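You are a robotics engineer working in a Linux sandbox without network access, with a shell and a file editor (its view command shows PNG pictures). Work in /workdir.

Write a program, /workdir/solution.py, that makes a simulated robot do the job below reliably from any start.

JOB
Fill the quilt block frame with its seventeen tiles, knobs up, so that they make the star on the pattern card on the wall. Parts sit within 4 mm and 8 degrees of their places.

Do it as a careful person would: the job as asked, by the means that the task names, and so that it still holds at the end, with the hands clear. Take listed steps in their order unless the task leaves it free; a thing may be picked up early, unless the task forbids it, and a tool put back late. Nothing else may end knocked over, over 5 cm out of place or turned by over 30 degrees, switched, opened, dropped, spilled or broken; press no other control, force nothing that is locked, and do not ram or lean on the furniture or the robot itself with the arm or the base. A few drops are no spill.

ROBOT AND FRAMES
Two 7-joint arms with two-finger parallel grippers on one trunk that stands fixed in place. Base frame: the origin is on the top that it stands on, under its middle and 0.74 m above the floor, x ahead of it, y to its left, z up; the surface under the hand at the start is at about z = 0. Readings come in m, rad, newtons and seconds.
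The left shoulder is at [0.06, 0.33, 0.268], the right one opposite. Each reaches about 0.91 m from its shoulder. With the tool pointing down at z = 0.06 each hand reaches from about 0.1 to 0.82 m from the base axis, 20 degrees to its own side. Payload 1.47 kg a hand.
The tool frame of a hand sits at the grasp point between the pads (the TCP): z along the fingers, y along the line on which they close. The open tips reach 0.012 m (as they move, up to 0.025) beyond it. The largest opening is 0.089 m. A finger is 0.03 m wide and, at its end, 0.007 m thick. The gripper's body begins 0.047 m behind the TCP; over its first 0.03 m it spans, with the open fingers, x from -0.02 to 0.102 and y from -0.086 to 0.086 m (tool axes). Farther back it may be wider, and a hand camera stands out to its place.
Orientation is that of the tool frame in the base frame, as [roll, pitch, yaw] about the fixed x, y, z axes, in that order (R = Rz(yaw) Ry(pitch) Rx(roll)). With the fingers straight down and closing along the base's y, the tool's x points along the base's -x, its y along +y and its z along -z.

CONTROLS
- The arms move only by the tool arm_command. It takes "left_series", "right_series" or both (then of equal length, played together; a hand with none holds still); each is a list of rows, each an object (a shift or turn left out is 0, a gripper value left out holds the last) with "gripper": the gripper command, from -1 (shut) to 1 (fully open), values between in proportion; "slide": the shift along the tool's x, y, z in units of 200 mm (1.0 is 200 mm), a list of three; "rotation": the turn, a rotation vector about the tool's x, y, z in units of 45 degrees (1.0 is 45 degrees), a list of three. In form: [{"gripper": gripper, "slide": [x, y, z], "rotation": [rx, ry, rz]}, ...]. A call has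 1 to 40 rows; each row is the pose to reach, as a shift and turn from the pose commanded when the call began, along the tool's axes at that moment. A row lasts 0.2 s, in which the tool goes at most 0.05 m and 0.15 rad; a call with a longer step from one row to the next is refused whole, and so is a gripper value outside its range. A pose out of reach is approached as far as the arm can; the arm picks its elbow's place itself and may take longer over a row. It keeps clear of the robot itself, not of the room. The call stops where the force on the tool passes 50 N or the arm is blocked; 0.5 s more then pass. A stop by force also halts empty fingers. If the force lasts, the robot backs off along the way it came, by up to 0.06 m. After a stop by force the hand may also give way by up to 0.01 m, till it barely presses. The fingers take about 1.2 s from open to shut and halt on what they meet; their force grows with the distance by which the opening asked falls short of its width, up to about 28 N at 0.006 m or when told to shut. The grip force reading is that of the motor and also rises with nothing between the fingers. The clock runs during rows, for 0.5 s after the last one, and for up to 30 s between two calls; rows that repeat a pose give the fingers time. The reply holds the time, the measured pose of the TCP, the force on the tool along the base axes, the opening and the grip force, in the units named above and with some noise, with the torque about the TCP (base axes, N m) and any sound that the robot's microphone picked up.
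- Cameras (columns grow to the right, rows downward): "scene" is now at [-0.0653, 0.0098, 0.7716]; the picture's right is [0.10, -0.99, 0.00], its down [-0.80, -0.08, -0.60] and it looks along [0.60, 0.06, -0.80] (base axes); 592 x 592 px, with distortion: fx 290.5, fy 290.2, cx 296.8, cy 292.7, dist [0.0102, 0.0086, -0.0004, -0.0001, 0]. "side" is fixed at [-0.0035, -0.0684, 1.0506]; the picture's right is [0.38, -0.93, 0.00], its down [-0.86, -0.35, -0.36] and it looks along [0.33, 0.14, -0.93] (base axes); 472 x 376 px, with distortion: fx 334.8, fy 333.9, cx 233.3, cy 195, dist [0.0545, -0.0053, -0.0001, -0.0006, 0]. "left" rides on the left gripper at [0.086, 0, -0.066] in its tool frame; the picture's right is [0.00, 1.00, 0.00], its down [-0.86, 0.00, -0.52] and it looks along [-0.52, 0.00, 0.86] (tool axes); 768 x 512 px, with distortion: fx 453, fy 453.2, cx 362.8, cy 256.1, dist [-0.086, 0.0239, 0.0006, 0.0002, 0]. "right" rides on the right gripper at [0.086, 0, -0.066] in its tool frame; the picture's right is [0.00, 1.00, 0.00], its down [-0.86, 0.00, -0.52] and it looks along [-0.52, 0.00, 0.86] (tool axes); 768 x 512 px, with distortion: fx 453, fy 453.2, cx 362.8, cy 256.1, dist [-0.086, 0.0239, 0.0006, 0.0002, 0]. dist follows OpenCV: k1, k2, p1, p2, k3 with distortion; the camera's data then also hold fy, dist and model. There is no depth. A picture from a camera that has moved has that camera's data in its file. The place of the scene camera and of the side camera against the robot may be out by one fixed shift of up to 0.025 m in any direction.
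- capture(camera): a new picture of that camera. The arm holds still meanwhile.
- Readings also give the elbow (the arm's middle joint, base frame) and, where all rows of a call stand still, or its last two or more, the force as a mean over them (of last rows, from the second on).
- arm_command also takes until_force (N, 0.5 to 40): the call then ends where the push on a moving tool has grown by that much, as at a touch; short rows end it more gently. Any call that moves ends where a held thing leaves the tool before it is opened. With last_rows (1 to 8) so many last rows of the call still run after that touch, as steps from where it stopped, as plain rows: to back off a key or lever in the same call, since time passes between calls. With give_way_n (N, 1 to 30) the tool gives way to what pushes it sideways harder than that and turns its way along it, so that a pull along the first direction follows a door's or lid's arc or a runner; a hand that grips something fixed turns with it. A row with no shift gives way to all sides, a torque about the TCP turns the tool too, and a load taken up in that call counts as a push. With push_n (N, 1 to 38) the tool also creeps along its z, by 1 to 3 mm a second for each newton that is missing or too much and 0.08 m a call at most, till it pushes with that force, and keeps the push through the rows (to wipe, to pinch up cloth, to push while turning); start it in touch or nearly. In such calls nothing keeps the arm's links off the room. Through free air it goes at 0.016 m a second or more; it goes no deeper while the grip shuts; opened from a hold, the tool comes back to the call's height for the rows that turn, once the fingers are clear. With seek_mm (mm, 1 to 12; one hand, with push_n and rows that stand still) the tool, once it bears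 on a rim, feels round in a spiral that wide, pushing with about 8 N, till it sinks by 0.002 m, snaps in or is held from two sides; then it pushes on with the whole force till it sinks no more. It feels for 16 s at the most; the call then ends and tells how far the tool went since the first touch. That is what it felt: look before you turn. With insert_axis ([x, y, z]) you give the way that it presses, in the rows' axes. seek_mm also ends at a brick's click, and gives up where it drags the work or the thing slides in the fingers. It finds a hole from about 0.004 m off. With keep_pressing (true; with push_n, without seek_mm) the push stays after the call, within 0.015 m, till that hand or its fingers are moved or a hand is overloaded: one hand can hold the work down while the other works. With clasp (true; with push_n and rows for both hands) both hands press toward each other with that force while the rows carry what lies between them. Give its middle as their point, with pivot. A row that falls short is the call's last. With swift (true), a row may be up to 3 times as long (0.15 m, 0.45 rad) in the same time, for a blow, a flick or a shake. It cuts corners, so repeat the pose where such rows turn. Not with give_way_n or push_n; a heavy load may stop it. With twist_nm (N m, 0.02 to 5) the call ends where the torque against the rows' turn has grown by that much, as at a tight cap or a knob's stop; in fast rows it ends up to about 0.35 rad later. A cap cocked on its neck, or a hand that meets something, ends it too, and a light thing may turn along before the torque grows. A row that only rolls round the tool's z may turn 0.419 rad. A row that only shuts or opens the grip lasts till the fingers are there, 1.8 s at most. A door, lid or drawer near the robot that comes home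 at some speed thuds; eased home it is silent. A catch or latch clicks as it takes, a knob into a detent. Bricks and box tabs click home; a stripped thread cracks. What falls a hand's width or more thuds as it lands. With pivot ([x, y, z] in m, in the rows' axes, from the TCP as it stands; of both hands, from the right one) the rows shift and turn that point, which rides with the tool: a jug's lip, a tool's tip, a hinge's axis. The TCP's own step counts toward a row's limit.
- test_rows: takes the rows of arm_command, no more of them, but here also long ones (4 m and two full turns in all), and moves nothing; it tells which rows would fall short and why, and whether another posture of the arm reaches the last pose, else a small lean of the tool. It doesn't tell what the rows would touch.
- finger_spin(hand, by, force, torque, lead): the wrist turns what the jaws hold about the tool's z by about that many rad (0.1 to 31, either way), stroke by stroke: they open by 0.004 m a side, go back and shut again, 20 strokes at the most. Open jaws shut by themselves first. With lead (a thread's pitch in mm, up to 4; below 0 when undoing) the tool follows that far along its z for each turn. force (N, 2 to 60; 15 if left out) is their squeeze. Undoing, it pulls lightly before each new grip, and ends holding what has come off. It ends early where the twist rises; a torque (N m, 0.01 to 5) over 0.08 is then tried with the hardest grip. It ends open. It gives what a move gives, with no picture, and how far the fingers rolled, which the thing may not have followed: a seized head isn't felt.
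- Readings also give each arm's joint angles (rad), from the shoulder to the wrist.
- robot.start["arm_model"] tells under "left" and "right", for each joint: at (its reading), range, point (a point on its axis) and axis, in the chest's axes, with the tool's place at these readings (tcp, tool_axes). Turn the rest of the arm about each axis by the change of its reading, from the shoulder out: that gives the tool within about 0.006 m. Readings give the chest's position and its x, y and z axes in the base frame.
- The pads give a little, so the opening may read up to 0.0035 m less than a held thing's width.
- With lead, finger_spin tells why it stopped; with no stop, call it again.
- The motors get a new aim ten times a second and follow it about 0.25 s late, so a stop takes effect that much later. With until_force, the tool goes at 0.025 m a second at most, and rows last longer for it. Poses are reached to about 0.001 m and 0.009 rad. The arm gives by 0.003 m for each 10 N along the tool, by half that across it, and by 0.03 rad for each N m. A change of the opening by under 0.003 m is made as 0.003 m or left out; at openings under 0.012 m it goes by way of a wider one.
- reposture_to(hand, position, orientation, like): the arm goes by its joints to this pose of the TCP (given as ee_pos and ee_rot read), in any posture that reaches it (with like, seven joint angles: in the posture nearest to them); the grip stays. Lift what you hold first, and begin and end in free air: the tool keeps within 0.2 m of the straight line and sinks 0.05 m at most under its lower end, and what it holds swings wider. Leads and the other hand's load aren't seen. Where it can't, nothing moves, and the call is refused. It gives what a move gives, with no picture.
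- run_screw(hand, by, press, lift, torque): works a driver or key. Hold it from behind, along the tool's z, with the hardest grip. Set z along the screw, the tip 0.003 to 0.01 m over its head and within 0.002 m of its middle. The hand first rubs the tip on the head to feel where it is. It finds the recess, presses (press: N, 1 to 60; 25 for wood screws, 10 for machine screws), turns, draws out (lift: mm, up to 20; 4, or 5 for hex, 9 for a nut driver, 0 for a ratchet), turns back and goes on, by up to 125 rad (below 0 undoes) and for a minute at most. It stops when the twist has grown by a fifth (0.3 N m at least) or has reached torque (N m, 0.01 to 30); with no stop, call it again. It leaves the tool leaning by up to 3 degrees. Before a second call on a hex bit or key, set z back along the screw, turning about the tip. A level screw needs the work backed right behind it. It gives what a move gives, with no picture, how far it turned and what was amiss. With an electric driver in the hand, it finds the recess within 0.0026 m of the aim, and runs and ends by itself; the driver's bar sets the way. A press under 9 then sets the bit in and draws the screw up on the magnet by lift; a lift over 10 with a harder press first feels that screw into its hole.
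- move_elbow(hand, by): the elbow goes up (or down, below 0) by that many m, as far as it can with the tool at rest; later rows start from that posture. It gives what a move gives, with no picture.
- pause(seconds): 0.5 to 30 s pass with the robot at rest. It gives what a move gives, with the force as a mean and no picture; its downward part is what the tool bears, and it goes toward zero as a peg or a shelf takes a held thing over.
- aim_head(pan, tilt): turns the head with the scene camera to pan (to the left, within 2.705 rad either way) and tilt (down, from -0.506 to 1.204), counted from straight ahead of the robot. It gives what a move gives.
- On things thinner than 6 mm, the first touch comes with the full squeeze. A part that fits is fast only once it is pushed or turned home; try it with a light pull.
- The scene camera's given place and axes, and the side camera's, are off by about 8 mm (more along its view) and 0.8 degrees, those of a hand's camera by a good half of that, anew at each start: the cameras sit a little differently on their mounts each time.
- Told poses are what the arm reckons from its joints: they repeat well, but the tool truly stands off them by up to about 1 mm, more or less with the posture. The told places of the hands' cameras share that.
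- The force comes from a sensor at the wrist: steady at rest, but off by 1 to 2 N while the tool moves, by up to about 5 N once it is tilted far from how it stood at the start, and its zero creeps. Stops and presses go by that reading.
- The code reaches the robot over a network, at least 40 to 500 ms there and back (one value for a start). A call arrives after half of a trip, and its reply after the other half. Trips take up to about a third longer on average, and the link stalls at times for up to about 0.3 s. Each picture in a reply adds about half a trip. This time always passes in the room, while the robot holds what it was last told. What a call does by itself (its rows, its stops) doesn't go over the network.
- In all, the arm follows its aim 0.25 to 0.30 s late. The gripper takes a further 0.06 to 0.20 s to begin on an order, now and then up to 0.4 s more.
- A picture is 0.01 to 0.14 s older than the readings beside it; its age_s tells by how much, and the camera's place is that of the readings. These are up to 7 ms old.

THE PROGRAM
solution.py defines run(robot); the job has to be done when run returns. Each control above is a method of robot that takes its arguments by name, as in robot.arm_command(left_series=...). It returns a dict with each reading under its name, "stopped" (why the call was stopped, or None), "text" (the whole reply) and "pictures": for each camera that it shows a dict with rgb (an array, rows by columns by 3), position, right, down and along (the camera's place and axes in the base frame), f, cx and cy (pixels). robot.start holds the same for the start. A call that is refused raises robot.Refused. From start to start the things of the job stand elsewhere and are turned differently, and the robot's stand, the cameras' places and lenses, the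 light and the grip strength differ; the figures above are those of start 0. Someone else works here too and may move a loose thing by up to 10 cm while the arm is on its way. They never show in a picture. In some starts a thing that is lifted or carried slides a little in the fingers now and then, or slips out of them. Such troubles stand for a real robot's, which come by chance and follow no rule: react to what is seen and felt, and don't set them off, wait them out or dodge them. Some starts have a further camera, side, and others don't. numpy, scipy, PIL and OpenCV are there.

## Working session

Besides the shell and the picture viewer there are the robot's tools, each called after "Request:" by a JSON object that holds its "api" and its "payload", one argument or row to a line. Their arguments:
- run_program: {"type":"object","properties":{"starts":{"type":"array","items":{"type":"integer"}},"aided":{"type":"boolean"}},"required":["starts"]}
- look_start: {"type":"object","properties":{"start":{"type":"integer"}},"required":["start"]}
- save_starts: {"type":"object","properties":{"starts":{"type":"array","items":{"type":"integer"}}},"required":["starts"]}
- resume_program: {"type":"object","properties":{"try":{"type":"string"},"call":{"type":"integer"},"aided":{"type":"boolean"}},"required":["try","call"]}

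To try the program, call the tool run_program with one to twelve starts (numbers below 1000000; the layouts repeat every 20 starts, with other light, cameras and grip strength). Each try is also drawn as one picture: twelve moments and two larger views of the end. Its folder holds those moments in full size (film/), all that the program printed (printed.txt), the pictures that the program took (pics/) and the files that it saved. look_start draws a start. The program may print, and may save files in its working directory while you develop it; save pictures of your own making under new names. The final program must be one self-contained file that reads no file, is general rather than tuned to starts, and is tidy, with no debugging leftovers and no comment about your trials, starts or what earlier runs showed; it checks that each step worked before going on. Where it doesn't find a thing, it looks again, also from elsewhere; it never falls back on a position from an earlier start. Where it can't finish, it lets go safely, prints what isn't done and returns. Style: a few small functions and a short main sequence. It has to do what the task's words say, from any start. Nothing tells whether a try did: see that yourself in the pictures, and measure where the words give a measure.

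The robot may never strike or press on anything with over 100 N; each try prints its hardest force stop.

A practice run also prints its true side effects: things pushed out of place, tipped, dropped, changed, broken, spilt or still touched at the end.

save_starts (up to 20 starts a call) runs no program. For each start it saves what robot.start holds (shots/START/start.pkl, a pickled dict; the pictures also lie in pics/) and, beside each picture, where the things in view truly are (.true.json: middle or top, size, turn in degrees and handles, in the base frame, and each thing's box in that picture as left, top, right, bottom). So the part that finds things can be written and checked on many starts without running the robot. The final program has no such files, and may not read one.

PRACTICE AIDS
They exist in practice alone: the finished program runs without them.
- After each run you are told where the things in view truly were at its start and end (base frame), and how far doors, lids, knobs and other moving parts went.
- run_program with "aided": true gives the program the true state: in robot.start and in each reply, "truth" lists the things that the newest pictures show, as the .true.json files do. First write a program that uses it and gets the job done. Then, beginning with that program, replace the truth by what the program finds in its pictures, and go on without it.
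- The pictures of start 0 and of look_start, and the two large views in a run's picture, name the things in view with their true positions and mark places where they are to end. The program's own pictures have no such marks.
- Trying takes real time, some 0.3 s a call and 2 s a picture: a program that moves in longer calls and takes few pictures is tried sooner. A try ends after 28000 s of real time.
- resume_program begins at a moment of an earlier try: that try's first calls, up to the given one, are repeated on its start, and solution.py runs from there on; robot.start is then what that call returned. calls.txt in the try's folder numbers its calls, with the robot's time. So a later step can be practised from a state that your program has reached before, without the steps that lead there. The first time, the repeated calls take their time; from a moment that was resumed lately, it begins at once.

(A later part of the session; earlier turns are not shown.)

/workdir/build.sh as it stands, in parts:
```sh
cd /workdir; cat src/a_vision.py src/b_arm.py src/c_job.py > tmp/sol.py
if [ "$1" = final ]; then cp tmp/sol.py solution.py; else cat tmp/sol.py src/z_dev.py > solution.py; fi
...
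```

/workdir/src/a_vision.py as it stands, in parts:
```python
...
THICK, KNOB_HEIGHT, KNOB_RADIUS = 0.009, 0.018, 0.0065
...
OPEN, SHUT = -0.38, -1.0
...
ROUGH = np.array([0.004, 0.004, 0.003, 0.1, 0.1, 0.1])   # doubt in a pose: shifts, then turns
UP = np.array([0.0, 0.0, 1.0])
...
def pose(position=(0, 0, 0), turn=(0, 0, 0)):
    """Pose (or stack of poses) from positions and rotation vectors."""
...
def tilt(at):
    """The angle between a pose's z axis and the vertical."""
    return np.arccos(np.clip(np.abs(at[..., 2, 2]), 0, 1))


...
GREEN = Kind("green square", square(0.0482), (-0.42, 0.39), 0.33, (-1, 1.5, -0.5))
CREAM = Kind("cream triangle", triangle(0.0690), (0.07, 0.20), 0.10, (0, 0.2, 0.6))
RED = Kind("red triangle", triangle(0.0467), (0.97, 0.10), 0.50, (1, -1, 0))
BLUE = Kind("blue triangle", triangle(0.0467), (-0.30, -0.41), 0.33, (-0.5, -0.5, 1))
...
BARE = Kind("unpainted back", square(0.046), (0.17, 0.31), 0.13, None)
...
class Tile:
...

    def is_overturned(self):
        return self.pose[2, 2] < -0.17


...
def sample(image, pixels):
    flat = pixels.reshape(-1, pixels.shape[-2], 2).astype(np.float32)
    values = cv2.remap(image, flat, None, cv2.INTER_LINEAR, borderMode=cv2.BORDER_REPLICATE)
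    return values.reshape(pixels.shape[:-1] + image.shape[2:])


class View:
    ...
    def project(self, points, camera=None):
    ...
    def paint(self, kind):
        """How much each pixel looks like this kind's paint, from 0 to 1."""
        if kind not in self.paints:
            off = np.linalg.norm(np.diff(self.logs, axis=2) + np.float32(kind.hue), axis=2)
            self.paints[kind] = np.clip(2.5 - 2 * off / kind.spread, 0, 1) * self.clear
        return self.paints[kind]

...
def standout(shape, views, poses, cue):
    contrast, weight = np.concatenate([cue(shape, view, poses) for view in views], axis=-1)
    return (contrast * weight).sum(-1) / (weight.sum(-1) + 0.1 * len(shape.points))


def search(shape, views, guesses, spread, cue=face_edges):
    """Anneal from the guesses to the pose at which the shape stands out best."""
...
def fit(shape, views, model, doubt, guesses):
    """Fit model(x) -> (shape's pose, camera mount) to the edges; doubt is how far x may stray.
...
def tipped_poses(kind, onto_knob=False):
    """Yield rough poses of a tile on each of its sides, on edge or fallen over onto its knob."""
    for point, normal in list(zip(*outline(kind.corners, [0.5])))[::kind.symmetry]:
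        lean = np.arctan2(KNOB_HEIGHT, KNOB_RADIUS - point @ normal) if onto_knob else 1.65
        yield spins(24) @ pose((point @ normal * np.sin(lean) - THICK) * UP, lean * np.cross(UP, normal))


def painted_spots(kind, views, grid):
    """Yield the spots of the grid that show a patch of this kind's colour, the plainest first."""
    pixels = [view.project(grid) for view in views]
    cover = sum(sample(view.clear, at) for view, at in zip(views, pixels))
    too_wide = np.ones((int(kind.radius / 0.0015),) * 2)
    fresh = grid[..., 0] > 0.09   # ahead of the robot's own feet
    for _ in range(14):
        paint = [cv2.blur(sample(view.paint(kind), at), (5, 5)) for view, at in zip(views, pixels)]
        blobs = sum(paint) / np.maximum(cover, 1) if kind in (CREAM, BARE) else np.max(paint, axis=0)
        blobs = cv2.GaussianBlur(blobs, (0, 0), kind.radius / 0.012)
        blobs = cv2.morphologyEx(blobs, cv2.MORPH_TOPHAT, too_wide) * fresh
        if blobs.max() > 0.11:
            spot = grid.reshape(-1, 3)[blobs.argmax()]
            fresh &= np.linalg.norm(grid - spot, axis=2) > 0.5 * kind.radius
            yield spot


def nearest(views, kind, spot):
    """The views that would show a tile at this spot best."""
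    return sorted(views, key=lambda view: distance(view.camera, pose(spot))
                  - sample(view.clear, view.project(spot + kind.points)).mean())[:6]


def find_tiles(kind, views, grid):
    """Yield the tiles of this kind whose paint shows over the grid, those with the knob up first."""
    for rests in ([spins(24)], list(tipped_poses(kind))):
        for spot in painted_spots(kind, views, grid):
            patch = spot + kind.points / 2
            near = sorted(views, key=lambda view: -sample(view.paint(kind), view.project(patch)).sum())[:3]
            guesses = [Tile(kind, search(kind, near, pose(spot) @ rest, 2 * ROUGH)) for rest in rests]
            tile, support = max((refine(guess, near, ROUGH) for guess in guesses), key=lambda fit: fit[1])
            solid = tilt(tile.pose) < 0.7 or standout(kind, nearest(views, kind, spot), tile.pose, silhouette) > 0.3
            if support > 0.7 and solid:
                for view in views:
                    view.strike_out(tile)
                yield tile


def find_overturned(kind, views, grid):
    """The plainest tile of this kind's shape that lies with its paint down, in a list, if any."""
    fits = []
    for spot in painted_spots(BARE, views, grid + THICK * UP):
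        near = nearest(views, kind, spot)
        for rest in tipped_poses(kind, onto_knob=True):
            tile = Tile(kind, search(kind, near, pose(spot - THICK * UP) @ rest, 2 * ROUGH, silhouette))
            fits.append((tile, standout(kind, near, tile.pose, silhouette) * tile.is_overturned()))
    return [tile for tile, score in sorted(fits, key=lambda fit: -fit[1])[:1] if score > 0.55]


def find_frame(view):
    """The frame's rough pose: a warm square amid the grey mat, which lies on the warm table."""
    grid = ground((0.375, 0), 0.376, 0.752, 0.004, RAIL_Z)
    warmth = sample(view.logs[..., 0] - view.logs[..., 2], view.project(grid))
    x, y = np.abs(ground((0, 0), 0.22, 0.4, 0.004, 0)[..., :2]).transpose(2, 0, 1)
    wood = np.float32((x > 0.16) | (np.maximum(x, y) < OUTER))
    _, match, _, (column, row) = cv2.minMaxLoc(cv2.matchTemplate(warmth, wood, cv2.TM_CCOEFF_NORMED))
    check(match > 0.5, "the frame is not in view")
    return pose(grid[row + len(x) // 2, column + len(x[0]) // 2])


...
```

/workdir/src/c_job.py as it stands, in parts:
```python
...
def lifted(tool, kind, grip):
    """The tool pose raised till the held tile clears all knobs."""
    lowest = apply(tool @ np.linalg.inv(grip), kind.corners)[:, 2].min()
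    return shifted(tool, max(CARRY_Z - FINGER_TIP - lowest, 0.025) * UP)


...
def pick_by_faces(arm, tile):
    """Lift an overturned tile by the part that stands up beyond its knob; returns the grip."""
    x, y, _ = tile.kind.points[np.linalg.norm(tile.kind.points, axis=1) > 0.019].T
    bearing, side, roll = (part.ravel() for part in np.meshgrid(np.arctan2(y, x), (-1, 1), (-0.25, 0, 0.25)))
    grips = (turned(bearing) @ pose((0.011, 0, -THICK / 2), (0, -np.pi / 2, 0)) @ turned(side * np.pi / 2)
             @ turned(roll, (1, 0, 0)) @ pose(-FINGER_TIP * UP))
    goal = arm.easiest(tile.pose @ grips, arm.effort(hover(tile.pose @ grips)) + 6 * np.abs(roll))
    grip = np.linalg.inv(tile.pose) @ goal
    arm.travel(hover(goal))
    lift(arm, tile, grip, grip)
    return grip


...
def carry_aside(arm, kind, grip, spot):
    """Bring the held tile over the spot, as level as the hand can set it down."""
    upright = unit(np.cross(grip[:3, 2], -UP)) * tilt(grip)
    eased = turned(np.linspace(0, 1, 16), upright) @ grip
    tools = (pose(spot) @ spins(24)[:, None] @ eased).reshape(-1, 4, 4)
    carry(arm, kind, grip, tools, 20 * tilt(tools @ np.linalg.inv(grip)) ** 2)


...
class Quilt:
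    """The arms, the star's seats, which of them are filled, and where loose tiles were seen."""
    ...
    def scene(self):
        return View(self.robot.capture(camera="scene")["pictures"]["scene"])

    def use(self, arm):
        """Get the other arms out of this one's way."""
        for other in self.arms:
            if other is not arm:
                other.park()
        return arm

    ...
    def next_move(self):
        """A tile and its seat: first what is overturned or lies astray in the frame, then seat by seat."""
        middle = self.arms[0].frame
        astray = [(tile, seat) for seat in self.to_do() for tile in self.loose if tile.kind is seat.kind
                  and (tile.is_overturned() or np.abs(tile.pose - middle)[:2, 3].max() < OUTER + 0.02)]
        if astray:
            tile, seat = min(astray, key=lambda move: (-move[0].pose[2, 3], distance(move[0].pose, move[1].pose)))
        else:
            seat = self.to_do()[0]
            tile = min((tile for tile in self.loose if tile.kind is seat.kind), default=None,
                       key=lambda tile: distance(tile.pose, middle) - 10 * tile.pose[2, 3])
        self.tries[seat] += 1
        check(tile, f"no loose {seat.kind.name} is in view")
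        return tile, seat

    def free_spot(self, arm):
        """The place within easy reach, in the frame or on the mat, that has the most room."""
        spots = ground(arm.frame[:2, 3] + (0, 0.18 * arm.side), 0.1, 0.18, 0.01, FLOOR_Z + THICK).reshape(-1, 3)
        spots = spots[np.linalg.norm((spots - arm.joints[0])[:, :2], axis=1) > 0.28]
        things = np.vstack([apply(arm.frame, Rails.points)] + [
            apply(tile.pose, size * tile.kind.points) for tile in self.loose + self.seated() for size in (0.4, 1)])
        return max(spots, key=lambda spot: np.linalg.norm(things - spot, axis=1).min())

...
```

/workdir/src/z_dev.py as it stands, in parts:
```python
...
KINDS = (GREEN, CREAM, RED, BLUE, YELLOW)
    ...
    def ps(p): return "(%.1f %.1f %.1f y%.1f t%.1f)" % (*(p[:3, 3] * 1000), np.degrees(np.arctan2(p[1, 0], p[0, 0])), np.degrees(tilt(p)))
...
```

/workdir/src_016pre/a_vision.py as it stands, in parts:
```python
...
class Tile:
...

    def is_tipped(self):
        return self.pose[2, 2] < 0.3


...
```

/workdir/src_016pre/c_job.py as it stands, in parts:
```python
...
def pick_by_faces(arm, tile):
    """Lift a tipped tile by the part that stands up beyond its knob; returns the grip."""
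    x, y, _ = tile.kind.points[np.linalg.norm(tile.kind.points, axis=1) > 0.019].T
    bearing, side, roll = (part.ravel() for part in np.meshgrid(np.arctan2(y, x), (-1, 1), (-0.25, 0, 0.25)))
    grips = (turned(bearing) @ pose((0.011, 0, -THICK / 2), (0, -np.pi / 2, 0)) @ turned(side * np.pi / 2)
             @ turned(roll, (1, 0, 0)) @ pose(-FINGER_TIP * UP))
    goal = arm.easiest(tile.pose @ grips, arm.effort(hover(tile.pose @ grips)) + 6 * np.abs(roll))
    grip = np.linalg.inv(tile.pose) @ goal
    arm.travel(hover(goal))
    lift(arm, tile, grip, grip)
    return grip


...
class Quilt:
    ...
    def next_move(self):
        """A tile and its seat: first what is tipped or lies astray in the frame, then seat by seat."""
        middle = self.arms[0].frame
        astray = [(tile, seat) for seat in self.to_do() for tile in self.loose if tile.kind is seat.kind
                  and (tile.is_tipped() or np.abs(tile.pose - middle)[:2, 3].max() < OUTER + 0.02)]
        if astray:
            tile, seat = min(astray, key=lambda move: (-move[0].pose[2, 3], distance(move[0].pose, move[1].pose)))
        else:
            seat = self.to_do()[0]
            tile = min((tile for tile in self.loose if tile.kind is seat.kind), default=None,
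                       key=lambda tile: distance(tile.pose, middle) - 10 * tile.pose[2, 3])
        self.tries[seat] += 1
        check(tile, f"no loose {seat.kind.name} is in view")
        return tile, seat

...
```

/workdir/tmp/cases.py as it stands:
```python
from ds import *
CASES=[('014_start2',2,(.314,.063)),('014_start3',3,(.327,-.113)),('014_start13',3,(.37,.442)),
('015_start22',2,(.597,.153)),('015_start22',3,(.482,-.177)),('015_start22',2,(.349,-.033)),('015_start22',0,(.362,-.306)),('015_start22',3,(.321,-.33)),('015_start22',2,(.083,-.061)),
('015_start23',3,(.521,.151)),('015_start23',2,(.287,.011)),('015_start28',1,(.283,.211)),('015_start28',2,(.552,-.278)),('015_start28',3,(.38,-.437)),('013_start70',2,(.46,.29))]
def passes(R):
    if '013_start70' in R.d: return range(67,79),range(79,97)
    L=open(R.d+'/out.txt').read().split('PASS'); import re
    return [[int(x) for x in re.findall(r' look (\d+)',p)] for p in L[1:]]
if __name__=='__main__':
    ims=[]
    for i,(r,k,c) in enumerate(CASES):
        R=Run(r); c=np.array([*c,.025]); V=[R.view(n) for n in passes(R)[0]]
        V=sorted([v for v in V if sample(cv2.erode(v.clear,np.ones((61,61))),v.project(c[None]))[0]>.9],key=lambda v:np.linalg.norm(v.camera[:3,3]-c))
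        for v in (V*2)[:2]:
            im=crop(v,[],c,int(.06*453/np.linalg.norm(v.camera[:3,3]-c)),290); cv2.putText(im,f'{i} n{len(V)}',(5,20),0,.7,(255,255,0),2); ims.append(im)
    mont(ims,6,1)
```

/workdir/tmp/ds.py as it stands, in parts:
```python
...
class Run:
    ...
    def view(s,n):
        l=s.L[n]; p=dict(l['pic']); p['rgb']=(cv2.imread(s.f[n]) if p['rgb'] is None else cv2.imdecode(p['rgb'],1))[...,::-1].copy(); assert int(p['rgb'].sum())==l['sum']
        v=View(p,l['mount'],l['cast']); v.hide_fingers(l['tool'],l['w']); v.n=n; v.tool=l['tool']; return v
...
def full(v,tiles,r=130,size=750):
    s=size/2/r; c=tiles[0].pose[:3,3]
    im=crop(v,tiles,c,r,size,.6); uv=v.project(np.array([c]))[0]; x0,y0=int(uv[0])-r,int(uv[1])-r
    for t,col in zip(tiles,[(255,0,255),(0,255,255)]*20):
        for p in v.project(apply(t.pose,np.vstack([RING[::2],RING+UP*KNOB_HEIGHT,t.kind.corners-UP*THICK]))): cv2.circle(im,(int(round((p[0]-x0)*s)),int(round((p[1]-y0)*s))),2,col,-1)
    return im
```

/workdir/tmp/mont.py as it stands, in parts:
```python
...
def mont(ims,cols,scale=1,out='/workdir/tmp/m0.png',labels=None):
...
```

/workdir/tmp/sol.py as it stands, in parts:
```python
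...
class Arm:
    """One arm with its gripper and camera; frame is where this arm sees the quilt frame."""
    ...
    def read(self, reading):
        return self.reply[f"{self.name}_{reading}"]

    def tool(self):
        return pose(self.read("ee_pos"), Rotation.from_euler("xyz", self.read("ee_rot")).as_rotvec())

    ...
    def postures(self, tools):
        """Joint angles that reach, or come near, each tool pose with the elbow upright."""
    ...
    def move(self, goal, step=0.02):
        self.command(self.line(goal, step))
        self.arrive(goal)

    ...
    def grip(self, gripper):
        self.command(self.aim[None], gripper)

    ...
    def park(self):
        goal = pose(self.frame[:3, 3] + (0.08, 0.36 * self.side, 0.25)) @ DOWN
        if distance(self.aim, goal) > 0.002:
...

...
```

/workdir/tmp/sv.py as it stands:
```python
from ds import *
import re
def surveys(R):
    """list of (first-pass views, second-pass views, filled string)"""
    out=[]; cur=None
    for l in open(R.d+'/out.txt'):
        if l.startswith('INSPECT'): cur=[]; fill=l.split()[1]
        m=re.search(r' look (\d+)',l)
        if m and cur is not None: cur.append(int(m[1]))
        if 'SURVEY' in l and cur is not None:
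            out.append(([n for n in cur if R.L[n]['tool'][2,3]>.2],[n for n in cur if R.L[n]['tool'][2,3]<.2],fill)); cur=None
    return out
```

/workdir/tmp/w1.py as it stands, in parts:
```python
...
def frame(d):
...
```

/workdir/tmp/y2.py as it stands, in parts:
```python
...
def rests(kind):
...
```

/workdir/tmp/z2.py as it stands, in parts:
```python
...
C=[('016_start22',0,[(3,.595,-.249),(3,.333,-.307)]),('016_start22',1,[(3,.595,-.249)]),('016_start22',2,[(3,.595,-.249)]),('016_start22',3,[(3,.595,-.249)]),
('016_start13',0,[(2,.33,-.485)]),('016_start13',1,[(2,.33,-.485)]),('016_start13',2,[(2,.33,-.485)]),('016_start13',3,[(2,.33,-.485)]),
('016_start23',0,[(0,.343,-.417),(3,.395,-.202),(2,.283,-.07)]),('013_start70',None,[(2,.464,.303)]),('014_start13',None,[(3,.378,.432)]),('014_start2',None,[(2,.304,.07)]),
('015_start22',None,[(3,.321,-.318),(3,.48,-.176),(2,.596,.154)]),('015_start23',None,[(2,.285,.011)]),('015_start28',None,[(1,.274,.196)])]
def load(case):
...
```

View /workdir/tmp/m0.png

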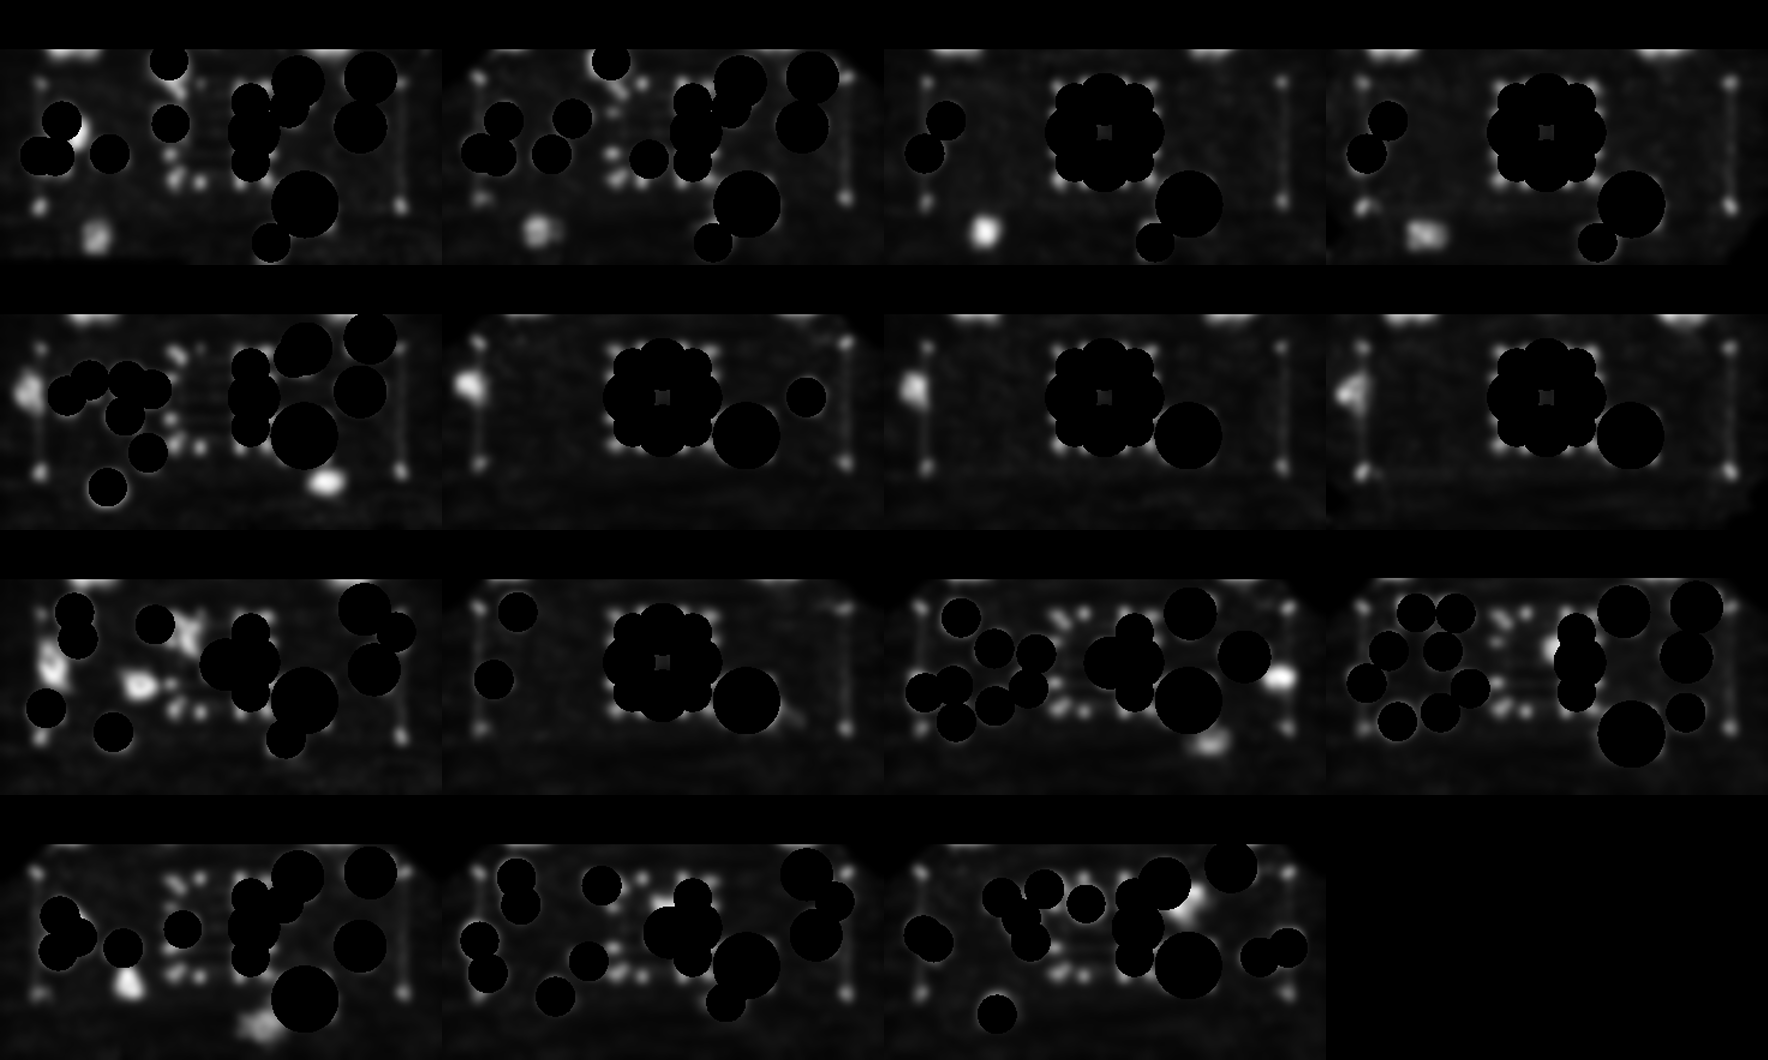

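```bash
cd /workdir/tmp; cat > z4.py <<'EOF'
from z2 import *
def one(case):
    V,grid,known,fr=load(case); tot=0; cov=0; grid=grid+.004*UP
    for v in V:
        px=v.project(grid); o=cv2.GaussianBlur(sample(v.logs[...,0],px),(0,0),1.2)
        m=np.abs(cv2.Sobel(o,-1,1,1)); m=cv2.blur(np.minimum(m/.06,1)*cv2.erode(sample(v.clear,px),np.ones((11,11))),(7,7))
        tot=tot+m*sample(v.paint(BARE),px); cov=cov+sample(v.clear,px)
    b=cv2.GaussianBlur(tot/np.maximum(cov,1),(0,0),3); b*=grid[...,0]>.09
    im=np.uint8(np.clip(b*600,0,255)); S=[]
    for _ in range(60):
        s=grid.reshape(-1,3)[b.argmax()]; S.append((s,b.max())); b*=np.linalg.norm(grid-s,axis=2)>.02
    o=[]
    for k,*c in case[2]:
        H=[(i,s,m) for i,(s,m) in enumerate(S) if np.linalg.norm(s[:2]-c)<.03][:2]; K=KINDS[k]; o.append([])
        for i,s,m in H:
            N=nearest(V,K,s); F=[search(K,N,pose(s-.004*UP)@rest,2*ROUGH,silhouette) for rest in tipped_poses(K,True)]
            at=max(F,key=lambda at:standout(K,N,at,silhouette)); o[-1].append('#%d %.2f %dmm s%.2f'%(i,m,1000*np.linalg.norm(s[:2]-c),standout(K,N,at,silhouette)))
    print(case[:2],o,flush=True)
    return im
if __name__=='__main__':
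    for c in C:
        if c[0]=='016_start13': c[2][0]=(2,.312,-.477)
        if c[0]=='016_start22': c[2][0]=(3,.588,-.258)
    with mp.Pool(2) as p: mont(p.map(one,C,1),4,1.2)
EOF
export OMP_NUM_THREADS=1 OPENBLAS_NUM_THREADS=1; python3 z4.py; cat > z5.py <<'EOF'
from z2 import *
ims=[]
for case,K,c in ((C[0],BLUE,(.588,-.258,.012)),(C[2],BLUE,(.588,-.258,.012)),(C[5],RED,(.312,-.477,.015)),(C[7],RED,(.312,-.477,.015))):
    V,grid,known,fr=load(case); s=np.array(c); N=nearest(V,K,s)
    F=[search(K,N,pose(s-.004*UP)@rest,2*ROUGH,silhouette) for rest in tipped_poses(K,True) for _ in range(3)]
    at=max(F,key=lambda at:standout(K,N,at,silhouette)); print(ps(at),np.array([standout(K,N,at,silhouette) for at in F]),np.array([standout(K,[v]*6,at,silhouette) for v in N]))
    ims+=[full(v,[Tile(K,at)],int(.05*453/np.linalg.norm(v.camera[:3,3]-s)),280) for v in N]
mont(ims,6,1,out='m1.png')
EOF
python3 z5.py
```

```text
('016_start22', 1) [['#13 0.30 15mm s0.44', '#39 0.21 8mm s0.48']]
('016_start22', 0) [['#4 0.37 15mm s0.49', '#9 0.33 27mm s0.48'], ['#0 0.54 3mm s0.70', '#11 0.32 21mm s0.67']]
('016_start22', 2) [['#0 0.40 16mm s0.39', '#10 0.29 14mm s0.34']]
('016_start22', 3) [['#2 0.39 14mm s0.48', '#9 0.29 5mm s0.48']]
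('016_start13', 0) [['#5 0.39 13mm s0.58', '#7 0.37 12mm s0.61']]
('016_start13', 1) [['#0 0.53 21mm s0.44', '#1 0.52 6mm s0.48']]
('016_start13', 2) [['#0 0.46 11mm s0.56', '#3 0.39 23mm s0.45']]
('016_start13', 3) [['#0 0.45 24mm s0.56', '#2 0.42 13mm s0.62']]
('016_start23', 0) [['#4 0.43 15mm s0.71', '#5 0.39 5mm s0.70'], ['#0 0.52 7mm s0.78', '#7 0.37 13mm s0.77'], ['#2 0.45 13mm s0.70', '#11 0.36 24mm s0.71']]
('013_start70', None) [['#1 0.45 12mm s0.70', '#6 0.31 8mm s0.72']]
('014_start13', None) [['#1 0.42 29mm s0.52', '#19 0.27 7mm s0.64']]
('014_start2', None) [['#14 0.29 5mm s0.59', '#34 0.23 25mm s0.36']]
('015_start23', None) [['#15 0.36 4mm s0.72', '#23 0.32 23mm s0.69']]
('015_start22', None) [['#2 0.42 1mm s0.75', '#5 0.35 19mm s0.75'], ['#7 0.33 2mm s0.66', '#9 0.32 19mm s0.61'], ['#25 0.25 10mm s0.58', '#54 0.19 26mm s0.58']]
('015_start28', None) [['#3 0.49 14mm s0.82', '#4 0.47 20mm s0.79']]
(588.0 -258.7 13.8 y36.1 t59.5) [0.35 0.36 0.34 0.52 0.51 0.51 0.37 0.42 0.35] [0.55 0.52 0.55 0.52 0.46 0.  ]
(598.7 -252.3 6.1 y-25.1 t86.3) [0.37 0.38 0.37 0.38 0.38 0.4  0.37 0.39 0.38] [0.36 0.14 0.46 0.5  0.46 0.02]
(298.9 -471.1 15.3 y-39.9 t84.5) [0.44 0.46 0.45 0.49 0.48 0.47 0.46 0.44 0.45] [0.53 0.58 0.49 0.   0.   0.  ]
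(310.9 -478.9 13.7 y-132.8 t60.9) [0.48 0.41 0.41 0.53 0.54 0.57 0.64 0.64 0.64] [0.69 0.63 0.67 0.03 0.38 0.62]
```

View /workdir/tmp/m1.png

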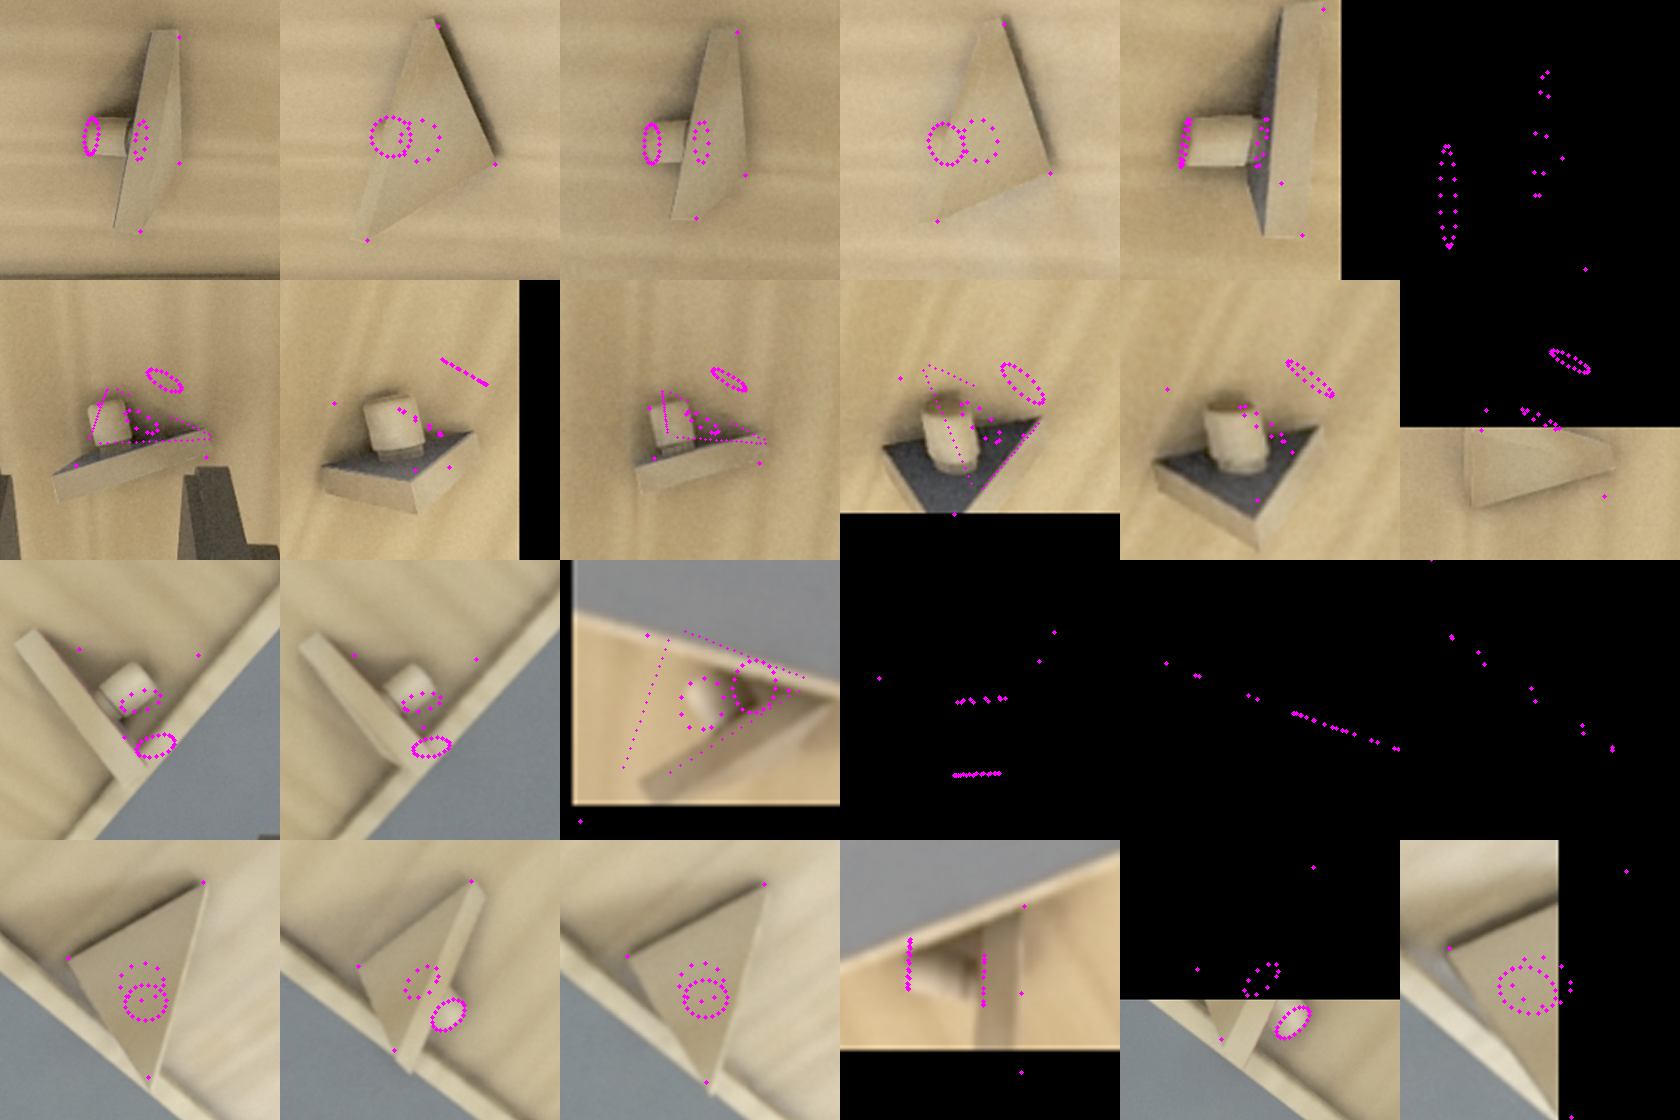

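```bash
cd /workdir && python3 - <<'EOF'
p='src/a_vision.py'; s=open(p).read()
print('on_face' in s)
a=s.index('def painted_spots'); b=s.index('def nearest')
s=s[:a]+'''def slanting_edges(view, pixels):
    """Where a grid's pixels show edges that, unlike rims, rails and grain, don't run along it."""
    mixed = cv2.Sobel(cv2.GaussianBlur(sample(view.logs[..., 0], pixels), (0, 0), 1.2), -1, 1, 1)
    clear = cv2.erode(sample(view.clear, pixels), np.ones((11, 11)))
    return cv2.blur(np.minimum(np.abs(mixed) / 0.06, 1) * clear, (7, 7))


def painted_spots(kind, views, grid):
    """Yield the spots of the grid that show a patch of this kind's colour, the plainest first."""
    pixels = {view: view.project(grid) for view in views}
    cover = sum(sample(view.clear, pixels[view]) for view in views)
    weights = {view: slanting_edges(view, pixels[view]) if kind is BARE else 1 for view in views}
    fresh = grid[..., 0] > 0.09   # ahead of the robot's own feet
    for _ in range(18):
        paint = [cv2.blur(sample(view.paint(kind), pixels[view]) * weights[view], (5, 5)) for view in views]
        blobs = sum(paint) / np.maximum(cover, 1) if kind in (CREAM, BARE) else np.max(paint, axis=0)
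        blobs = cv2.GaussianBlur(blobs, (0, 0), kind.radius / 0.012) * fresh
        if blobs.max() > 0.12:
            spot = grid.reshape(-1, 3)[blobs.argmax()]
            fresh &= np.linalg.norm(grid - spot, axis=2) > 0.5 * kind.radius
            yield spot


'''+s[b:]
open(p,'w').write(s)
EOF
sed -n '/^def silhouette/,/^def standout/p' src/a_vision.py; sh build.sh; cd tmp; cat > z6.py <<'EOF'
from z2 import *
def one(case):
    V,grid,known,fr=load(case); K=KINDS[case[2][0][0]]; F=[]; t=time.time()
    for i,s in enumerate(painted_spots(BARE,V,grid+THICK/2*UP)):
        N=nearest(V,K,s)
        for rest in tipped_poses(K,True):
            at=search(K,N,pose(s-THICK/2*UP)@rest,2*ROUGH,silhouette); F.append((float(standout(K,N,at,silhouette))*(at[2,2]<-.17),i,at))
    F.sort(key=lambda f:-f[0]); tr=lambda at:min(np.linalg.norm(at[:2,3]-c[1:]) for c in case[2])<.007
    print(case[:2],'true',['%.2f #%d'%f[:2] for f in F if tr(f[2])][:2],'false',['%.2f %s'%(f[0],ps(f[2])) for f in F if not tr(f[2])][:2],int(time.time()-t),flush=True)
if __name__=='__main__':
    for c in C:
        if c[0]=='016_start13': c[2][0]=(2,.312,-.477)
        if c[0]=='016_start22': c[2][0]=(3,.588,-.258)
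    with mp.Pool(2) as p: p.map(one,C,1)
EOF
export OMP_NUM_THREADS=1 OPENBLAS_NUM_THREADS=1; python3 z6.py
```

```text
False
def silhouette(kind, view, poses):
    """The same for the silhouette of a tile that shows its unpainted back and sides."""
    points, normals = kind.points[1::3], kind.normals[1::3]
    rays = unit(apply(np.linalg.inv(poses), [view.camera[:3, 3]]) - points)
    at_back = (rays * normals).sum(-1, keepdims=True) * rays[..., 2:] > 0
    rim = points - THICK * UP * at_back

    def change(step):
        here, there = (sample(view.logs, view.project(apply(poses, rim + s))) for s in (step, -step))
        return np.linalg.norm(here - there, axis=-1)

    across = change(0.001 * (normals + np.where(at_back, -UP, UP)))
    along = change(0.0014 * np.cross(UP, normals))
    body = view.project(apply(poses, 0.85 * points - 0.7 * THICK * UP))
    bare = np.maximum(sample(view.paint(BARE), body), (rays[..., 2] > 0) & ~at_back[..., 0])
    contrast = (across - along) / (across + along + 0.05) * (0.3 + 0.7 * bare)
    return contrast, sample(view.clear, body) * np.abs(rays[..., 2])


def standout(shape, views, poses, cue):
('016_start22', 1) true ['0.45 #12'] false ['0.50 (190.8 477.4 27.8 y112.1 t58.2)', '0.49 (191.0 477.4 26.4 y108.3 t60.5)'] 8
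('016_start22', 0) true ['0.70 #0', '0.65 #16'] false ['0.45 (202.9 -54.6 13.0 y-28.0 t34.0)', '0.40 (214.9 -58.7 13.2 y20.8 t51.8)'] 8
('016_start22', 3) true ['0.48 #9', '0.44 #12'] false ['0.45 (216.2 -395.6 13.6 y43.4 t34.7)', '0.45 (517.4 500.1 42.2 y-107.7 t71.1)'] 8
('016_start22', 2) true ['0.36 #8', '0.34 #8'] false ['0.41 (337.3 162.7 16.2 y-20.5 t70.2)', '0.41 (343.9 -60.9 19.3 y53.3 t72.5)'] 8
('016_start13', 0) true ['0.62 #11', '0.59 #6'] false ['0.53 (539.5 292.8 21.7 y67.7 t78.8)', '0.52 (539.4 293.0 21.6 y66.8 t78.7)'] 8
('016_start13', 1) true ['0.00 #15'] false ['0.50 (214.6 442.6 19.0 y-41.4 t34.4)', '0.49 (215.9 445.6 25.1 y-57.5 t51.8)'] 8
('016_start13', 2) true ['0.58 #5', '0.58 #7'] false ['0.47 (308.0 -454.8 21.4 y-23.0 t71.1)', '0.47 (308.9 -453.7 22.1 y-26.1 t72.4)'] 7
('016_start13', 3) true ['0.63 #1', '0.62 #8'] false ['0.50 (322.9 -480.6 23.3 y-42.0 t76.9)', '0.50 (342.1 -480.9 26.2 y-87.1 t67.7)'] 8
('016_start23', 0) true ['0.71 #11', '0.71 #17'] false ['0.41 (390.8 -195.2 34.9 y34.4 t63.3)', '0.40 (388.9 -196.5 32.8 y35.3 t64.3)'] 3
('013_start70', None) true ['0.72 #5', '0.71 #1'] false ['0.48 (213.3 -393.5 25.5 y37.2 t46.4)', '0.48 (482.5 513.8 17.7 y-85.8 t71.0)'] 7
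('014_start13', None) true [] false ['0.50 (531.6 261.0 11.1 y-162.3 t78.1)', '0.49 (212.5 444.2 32.0 y-40.1 t41.9)'] 7
('014_start2', None) true ['0.61 #14', '0.43 #14'] false ['0.51 (191.2 477.2 24.3 y111.1 t57.4)', '0.50 (193.8 -159.4 17.2 y-149.7 t74.0)'] 8
('015_start22', None) true ['0.76 #6', '0.76 #10'] false ['0.51 (189.9 475.8 18.9 y110.1 t57.6)', '0.50 (190.1 476.0 18.4 y111.4 t57.0)'] 8
('015_start23', None) true ['0.72 #17', '0.44 #17'] false ['0.48 (200.8 389.9 8.3 y-166.8 t80.2)', '0.48 (191.9 -410.6 24.1 y-136.9 t57.4)'] 8
('015_start28', None) true ['0.82 #12', '0.81 #14'] false ['0.50 (184.3 381.2 17.1 y130.7 t42.0)', '0.49 (184.0 384.7 27.9 y127.9 t45.6)'] 8
```

```bash
cd /workdir && python3 - <<'EOF'
p='src/a_vision.py'; s=open(p).read()
s=s.replace("def painted_spots(kind, views, grid):","def painted_spots(kind, views, grid, count=14):").replace("for _ in range(18):\n        paint","for _ in range(count):\n        paint")
s=s.replace("painted_spots(BARE, views, grid + THICK * UP):","painted_spots(BARE, views, grid + 0.005 * UP, count=32):").replace("pose(spot - THICK * UP) @ rest, 2 * ROUGH, silhouette","pose(spot - 0.005 * UP) @ rest, 2 * ROUGH, silhouette").replace("if score > 0.55]","if score > 0.56]")
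open(p,'w').write(s)
EOF
sh build.sh; cd tmp; cat > z7.py <<'EOF'
from sv import *
import multiprocessing as mp,os; cv2.setNumThreads(1)
def one(a):
    r,ns=a; R=Run(r); V=[R.view(i) for i in ns]; o=[]
    for n in ns:
        for f in R.L[n]['fits']:
            if f[3]>.7 and tilt(f[2])<.7:
                K=KINDS[f[0]]; o.append((round(float(standout(K,nearest(V,K,f[2][:3,3]),f[2],silhouette)),2),K.name[0]+ps(f[2])))
    print(r,len(o),sorted(o)[:2],flush=True)
if __name__=='__main__':
    A=[(os.path.basename(d),range(12,24)) for d in sorted(glob.glob('../runs/01[23]_*'))]+[('016_start2',a) for a,b,f in surveys(Run('016_start2'))]
    with mp.Pool(2) as p: p.map(one,A,1)
EOF
export OMP_NUM_THREADS=1 OPENBLAS_NUM_THREADS=1; python3 z7.py
```

```text
012_start41 17 [(0.4, 'b(430.1 275.4 18.9 y134.7 t0.5)'), (0.41, 'b(540.0 -421.1 14.3 y126.4 t17.2)')]
012_start51 17 [(0.34, 'b(508.2 -449.9 19.4 y68.4 t0.0)'), (0.35, 'g(475.1 -290.7 19.3 y-90.0 t0.5)')]
012_start54 0 []
012_start53 16 [(0.31, 'g(414.2 -447.6 18.6 y164.7 t1.1)'), (0.33, 'b(318.6 -171.7 17.9 y-105.6 t1.9)')]
012_start56 17 [(0.31, 'b(522.0 406.3 19.5 y83.7 t16.1)'), (0.36, 'g(517.6 51.4 18.4 y-73.7 t0.3)')]
012_start57 17 [(0.34, 'b(463.9 -256.5 18.1 y-31.8 t0.8)'), (0.34, 'b(506.3 482.7 19.1 y59.0 t0.6)')]
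012_start58 17 [(0.32, 'r(508.6 -358.9 19.1 y-77.2 t1.3)'), (0.37, 'g(514.6 -112.9 19.2 y-31.2 t0.9)')]
012_start59 17 [(0.29, 'b(501.0 -259.1 19.4 y-81.0 t1.2)'), (0.35, 'g(471.3 -173.3 19.2 y130.8 t0.6)')]
013_start60 17 [(0.32, 'b(403.5 450.5 19.0 y57.6 t1.1)'), (0.36, 'g(419.7 -433.5 18.4 y-31.2 t0.5)')]
013_start62 17 [(0.31, 'r(542.2 374.6 12.6 y-9.1 t18.3)'), (0.35, 'g(488.2 -321.7 18.9 y126.5 t0.6)')]
013_start63 17 [(0.33, 'b(537.3 343.6 14.1 y2.7 t14.4)'), (0.35, 'b(443.5 -237.9 20.1 y-132.9 t0.9)')]
013_start64 18 [(0.37, 'b(394.9 351.9 17.7 y-103.7 t2.9)'), (0.37, 'g(200.8 -499.0 18.8 y66.1 t0.5)')]
013_start65 17 [(0.33, 'b(468.7 -285.3 19.0 y116.9 t0.4)'), (0.37, 'g(512.3 -175.1 17.6 y-146.4 t0.4)')]
013_start66 17 [(0.32, 'r(508.1 348.2 19.4 y82.1 t1.3)'), (0.35, 'b(443.0 440.9 19.9 y71.8 t2.4)')]
013_start67 17 [(0.21, 'b(414.0 488.1 19.4 y48.7 t0.8)'), (0.4, 'g(304.3 -142.3 18.7 y92.1 t0.5)')]
013_start68 17 [(0.33, 'g(510.0 -59.5 18.7 y-170.3 t0.9)'), (0.33, 'r(512.0 -142.7 19.4 y148.3 t1.4)')]
013_start69 17 [(0.3, 'b(346.7 329.3 19.1 y-127.3 t0.6)'), (0.35, 'g(488.0 -383.1 19.1 y-167.8 t0.6)')]
013_start70 17 [(0.3, 'b(485.2 -353.5 19.9 y-13.8 t0.9)'), (0.31, 'b(490.8 -236.7 19.2 y163.9 t3.0)')]
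013_start72 17 [(0.25, 'b(437.0 419.2 18.7 y172.9 t0.2)'), (0.34, 'b(431.2 -432.5 19.3 y151.2 t0.5)')]
013_start75 17 [(0.28, 'b(426.6 478.2 18.8 y42.2 t0.2)'), (0.38, 'r(405.4 -298.8 18.6 y-44.4 t2.5)')]
016_start2 13 [(0.16, 'r(203.7 -14.7 12.1 y-72.9 t24.7)'), (0.34, 'b(421.7 -162.6 19.0 y18.9 t1.0)')]
016_start2 13 [(0.35, 'g(418.5 -352.8 19.7 y-41.9 t0.6)'), (0.36, 'b(469.7 397.9 20.0 y47.6 t1.4)')]
016_start2 13 [(0.34, 'c(213.8 244.1 17.9 y103.5 t1.7)'), (0.37, 'g(326.5 -170.8 19.2 y-90.6 t0.6)')]
016_start2 13 [(0.11, 'r(271.1 -20.2 25.2 y36.6 t30.8)'), (0.39, 'b(421.7 -163.3 19.3 y19.0 t0.4)')]
016_start2 13 [(0.17, 'r(276.9 -26.9 28.9 y144.2 t32.9)'), (0.32, 'b(421.4 -162.9 19.5 y18.9 t0.5)')]
016_start2 12 [(0.33, 'b(421.5 -162.6 19.2 y19.0 t0.9)'), (0.37, 'b(469.3 398.2 19.2 y47.6 t0.6)')]
016_start2 12 [(0.35, 'b(422.0 -162.8 18.6 y19.6 t1.3)'), (0.38, 'g(418.8 -352.8 18.8 y47.8 t0.4)')]
016_start2 12 [(0.32, 'b(421.4 -162.8 19.2 y18.9 t2.1)'), (0.36, 'g(309.2 -200.6 19.7 y164.4 t0.5)')]
016_start2 13 [(0.13, 'r(229.9 -17.0 15.8 y-42.9 t5.2)'), (0.33, 'b(469.3 398.2 19.9 y47.8 t2.3)')]
016_start2 12 [(0.36, 'b(469.6 398.0 20.2 y46.9 t1.7)'), (0.38, 'g(418.5 -352.7 19.3 y137.8 t1.1)')]
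016_start2 12 [(0.36, 'g(307.7 -202.1 19.2 y-15.7 t0.9)'), (0.37, 'b(469.6 398.3 19.3 y47.5 t0.6)')]
016_start2 12 [(0.36, 'b(421.8 -163.3 19.4 y19.0 t0.2)'), (0.36, 'y(519.8 261.5 18.0 y-84.5 t0.9)')]
016_start2 12 [(0.33, 'g(308.3 -201.7 19.5 y-104.9 t0.3)'), (0.36, 'b(421.3 -162.7 19.0 y19.1 t0.8)')]
016_start2 12 [(0.37, 'b(469.3 398.3 19.2 y47.4 t1.0)'), (0.37, 'g(418.4 -352.9 18.1 y47.7 t0.7)')]
016_start2 13 [(0.09, 'r(263.2 -35.4 27.4 y142.4 t7.1)'), (0.36, 'r(222.9 -111.9 18.3 y-12.2 t1.8)')]
016_start2 12 [(0.37, 'g(308.2 -201.9 18.9 y-104.9 t0.5)'), (0.38, 'b(421.4 -163.0 19.1 y19.1 t1.4)')]
016_start2 13 [(0.09, 'r(224.6 -28.6 17.0 y-70.6 t18.5)'), (0.36, 'r(312.4 -345.3 18.6 y-132.0 t1.5)')]
016_start2 13 [(0.27, 'r(280.7 -12.4 17.2 y142.4 t28.2)'), (0.35, 'g(418.5 -352.8 19.0 y-42.2 t0.9)')]
016_start2 12 [(0.35, 'b(469.4 398.4 19.2 y47.4 t0.8)'), (0.36, 'b(421.5 -162.4 19.6 y19.2 t0.7)')]
016_start2 13 [(0.08, 'r(251.0 -12.2 11.4 y-0.5 t33.5)'), (0.32, 'b(421.6 -163.2 19.3 y18.9 t0.7)')]
016_start2 12 [(0.33, 'b(469.8 398.2 19.4 y47.6 t1.1)'), (0.34, 'g(308.4 -201.6 19.2 y-15.3 t0.8)')]
016_start2 13 [(0.21, 'r(216.5 -11.6 11.3 y-74.6 t26.7)'), (0.34, 'g(418.4 -352.5 18.2 y138.0 t0.3)')]
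016_start2 12 [(0.34, 'b(469.7 397.8 19.8 y47.5 t1.6)'), (0.36, 'g(309.6 -201.3 20.2 y-104.8 t0.5)')]
016_start2 12 [(0.36, 'g(309.6 -201.2 18.9 y-104.8 t0.8)'), (0.37, 'b(469.7 398.1 19.7 y47.4 t1.3)')]
```

```bash
cd /workdir && python3 - <<'EOF'
p='src/a_vision.py'; s=open(p).read()
s=s.replace('''            solid = tilt(tile.pose) < 0.7 or standout(kind, nearest(views, kind, spot), tile.pose, silhouette) > 0.3
            if support > 0.7 and solid:
''','''            solid = standout(kind, nearest(views, kind, spot), tile.pose, silhouette)
            if support > 0.7 and solid > min(0.5 * tilt(tile.pose) - 0.05, 0.3):   # a slant needs more proof
''')
s=s.replace('''    def is_overturned(self):
        return self.pose[2, 2] < -0.17''','''    def is_tipped(self):
        return self.pose[2, 2] < 0.3''')
a=s.index('def find_overturned'); b=s.index('def find_frame')
s=s[:a]+'''def find_overturned(kind, views, grid):
    """The plainest tile of this kind's shape that lies with its paint down, in a list, if any."""
    fits = []
    for spot in painted_spots(BARE, views, grid + 0.005 * UP, count=32):
        near = nearest(views, kind, spot)
        for rest in tipped_poses(kind, onto_knob=True):
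            at = search(kind, near, pose(spot - 0.005 * UP) @ rest, 2 * ROUGH, silhouette)
            if at[2, 2] < -0.17:
                fits.append((standout(kind, near, at, silhouette), at))
    return [Tile(kind, at) for score, at in sorted(fits, key=lambda fit: -fit[0])[:1] if score > 0.56]


'''+s[b:]
open(p,'w').write(s)
p='src/c_job.py'; s=open(p).read().replace('is_overturned','is_tipped').replace('what is overturned','what is tipped').replace('Lift an overturned tile','Lift a tipped tile'); open(p,'w').write(s)
EOF
sh build.sh; cat > src/y_probe.py <<'EOF'


def run(robot):
    np.set_printoptions(precision=2, suppress=True, linewidth=200)
    q = Quilt(robot); robot.aim_head(pan=0, tilt=.85); frame = find_frame(q.scene()); out = open("out.txt", "w")
    q.arms = [Arm(robot, n) for n in ("left", "right")]
    for arm in q.arms: arm.frame = frame; arm.grip(OPEN); arm.park()
    rng = np.random.default_rng(int(robot.start["pictures"]["scene"]["rgb"].sum()))
    globals()["lift"] = lambda arm, tile, g, h: arm.move(lifted(tile.pose @ g, tile.kind, g))
    _t = Arm.travel
    def travel(s, goal, splits=2):
        s.goal = goal; s.a0 = np.array(s.read("joint angles")); return _t(s, goal, splits)
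    Arm.travel = travel
    for arm in q.arms:
        q.use(arm)
        for i in range(20):
            kind = [RED, RED, RED, GREEN, CREAM][i % 5]; rests = np.concatenate(list(tipped_poses(kind, i % 3 > 0)))
            tile = Tile(kind, pose(frame[:3, 3] + (rng.uniform(-.13, .2), arm.side * rng.uniform(0, .42), -.006)) @ rests[rng.integers(len(rests))])
            q.loose = [Tile(GREEN, pose(frame[:3, 3] + (rng.uniform(-.13, .2), arm.side * rng.uniform(-.1, .42), 0))) for _ in range(5)]
            stage = "park"
            try:
                arm.park(); stage = "pick"; grip = pick_by_faces(arm, tile); stage = "carry"
                carry_aside(arm, kind, grip, q.free_spot(arm)); res = "ok tiletilt %.0f" % np.degrees(tilt(arm.tool() @ np.linalg.inv(grip)))
            except (Setback, robot.Refused) as e: res = str(e)[:40]
            print(arm.name, stage, res, "goal", arm.goal[:3, 3], "z", arm.goal[:3, 2], "x", arm.goal[:3, 0], "from", arm.a0, "to", arm.postures(arm.goal[None])[0], file=out, flush=True)
EOF
cat tmp/sol.py src/y_probe.py > solution.py
```

```text
(no output)
```

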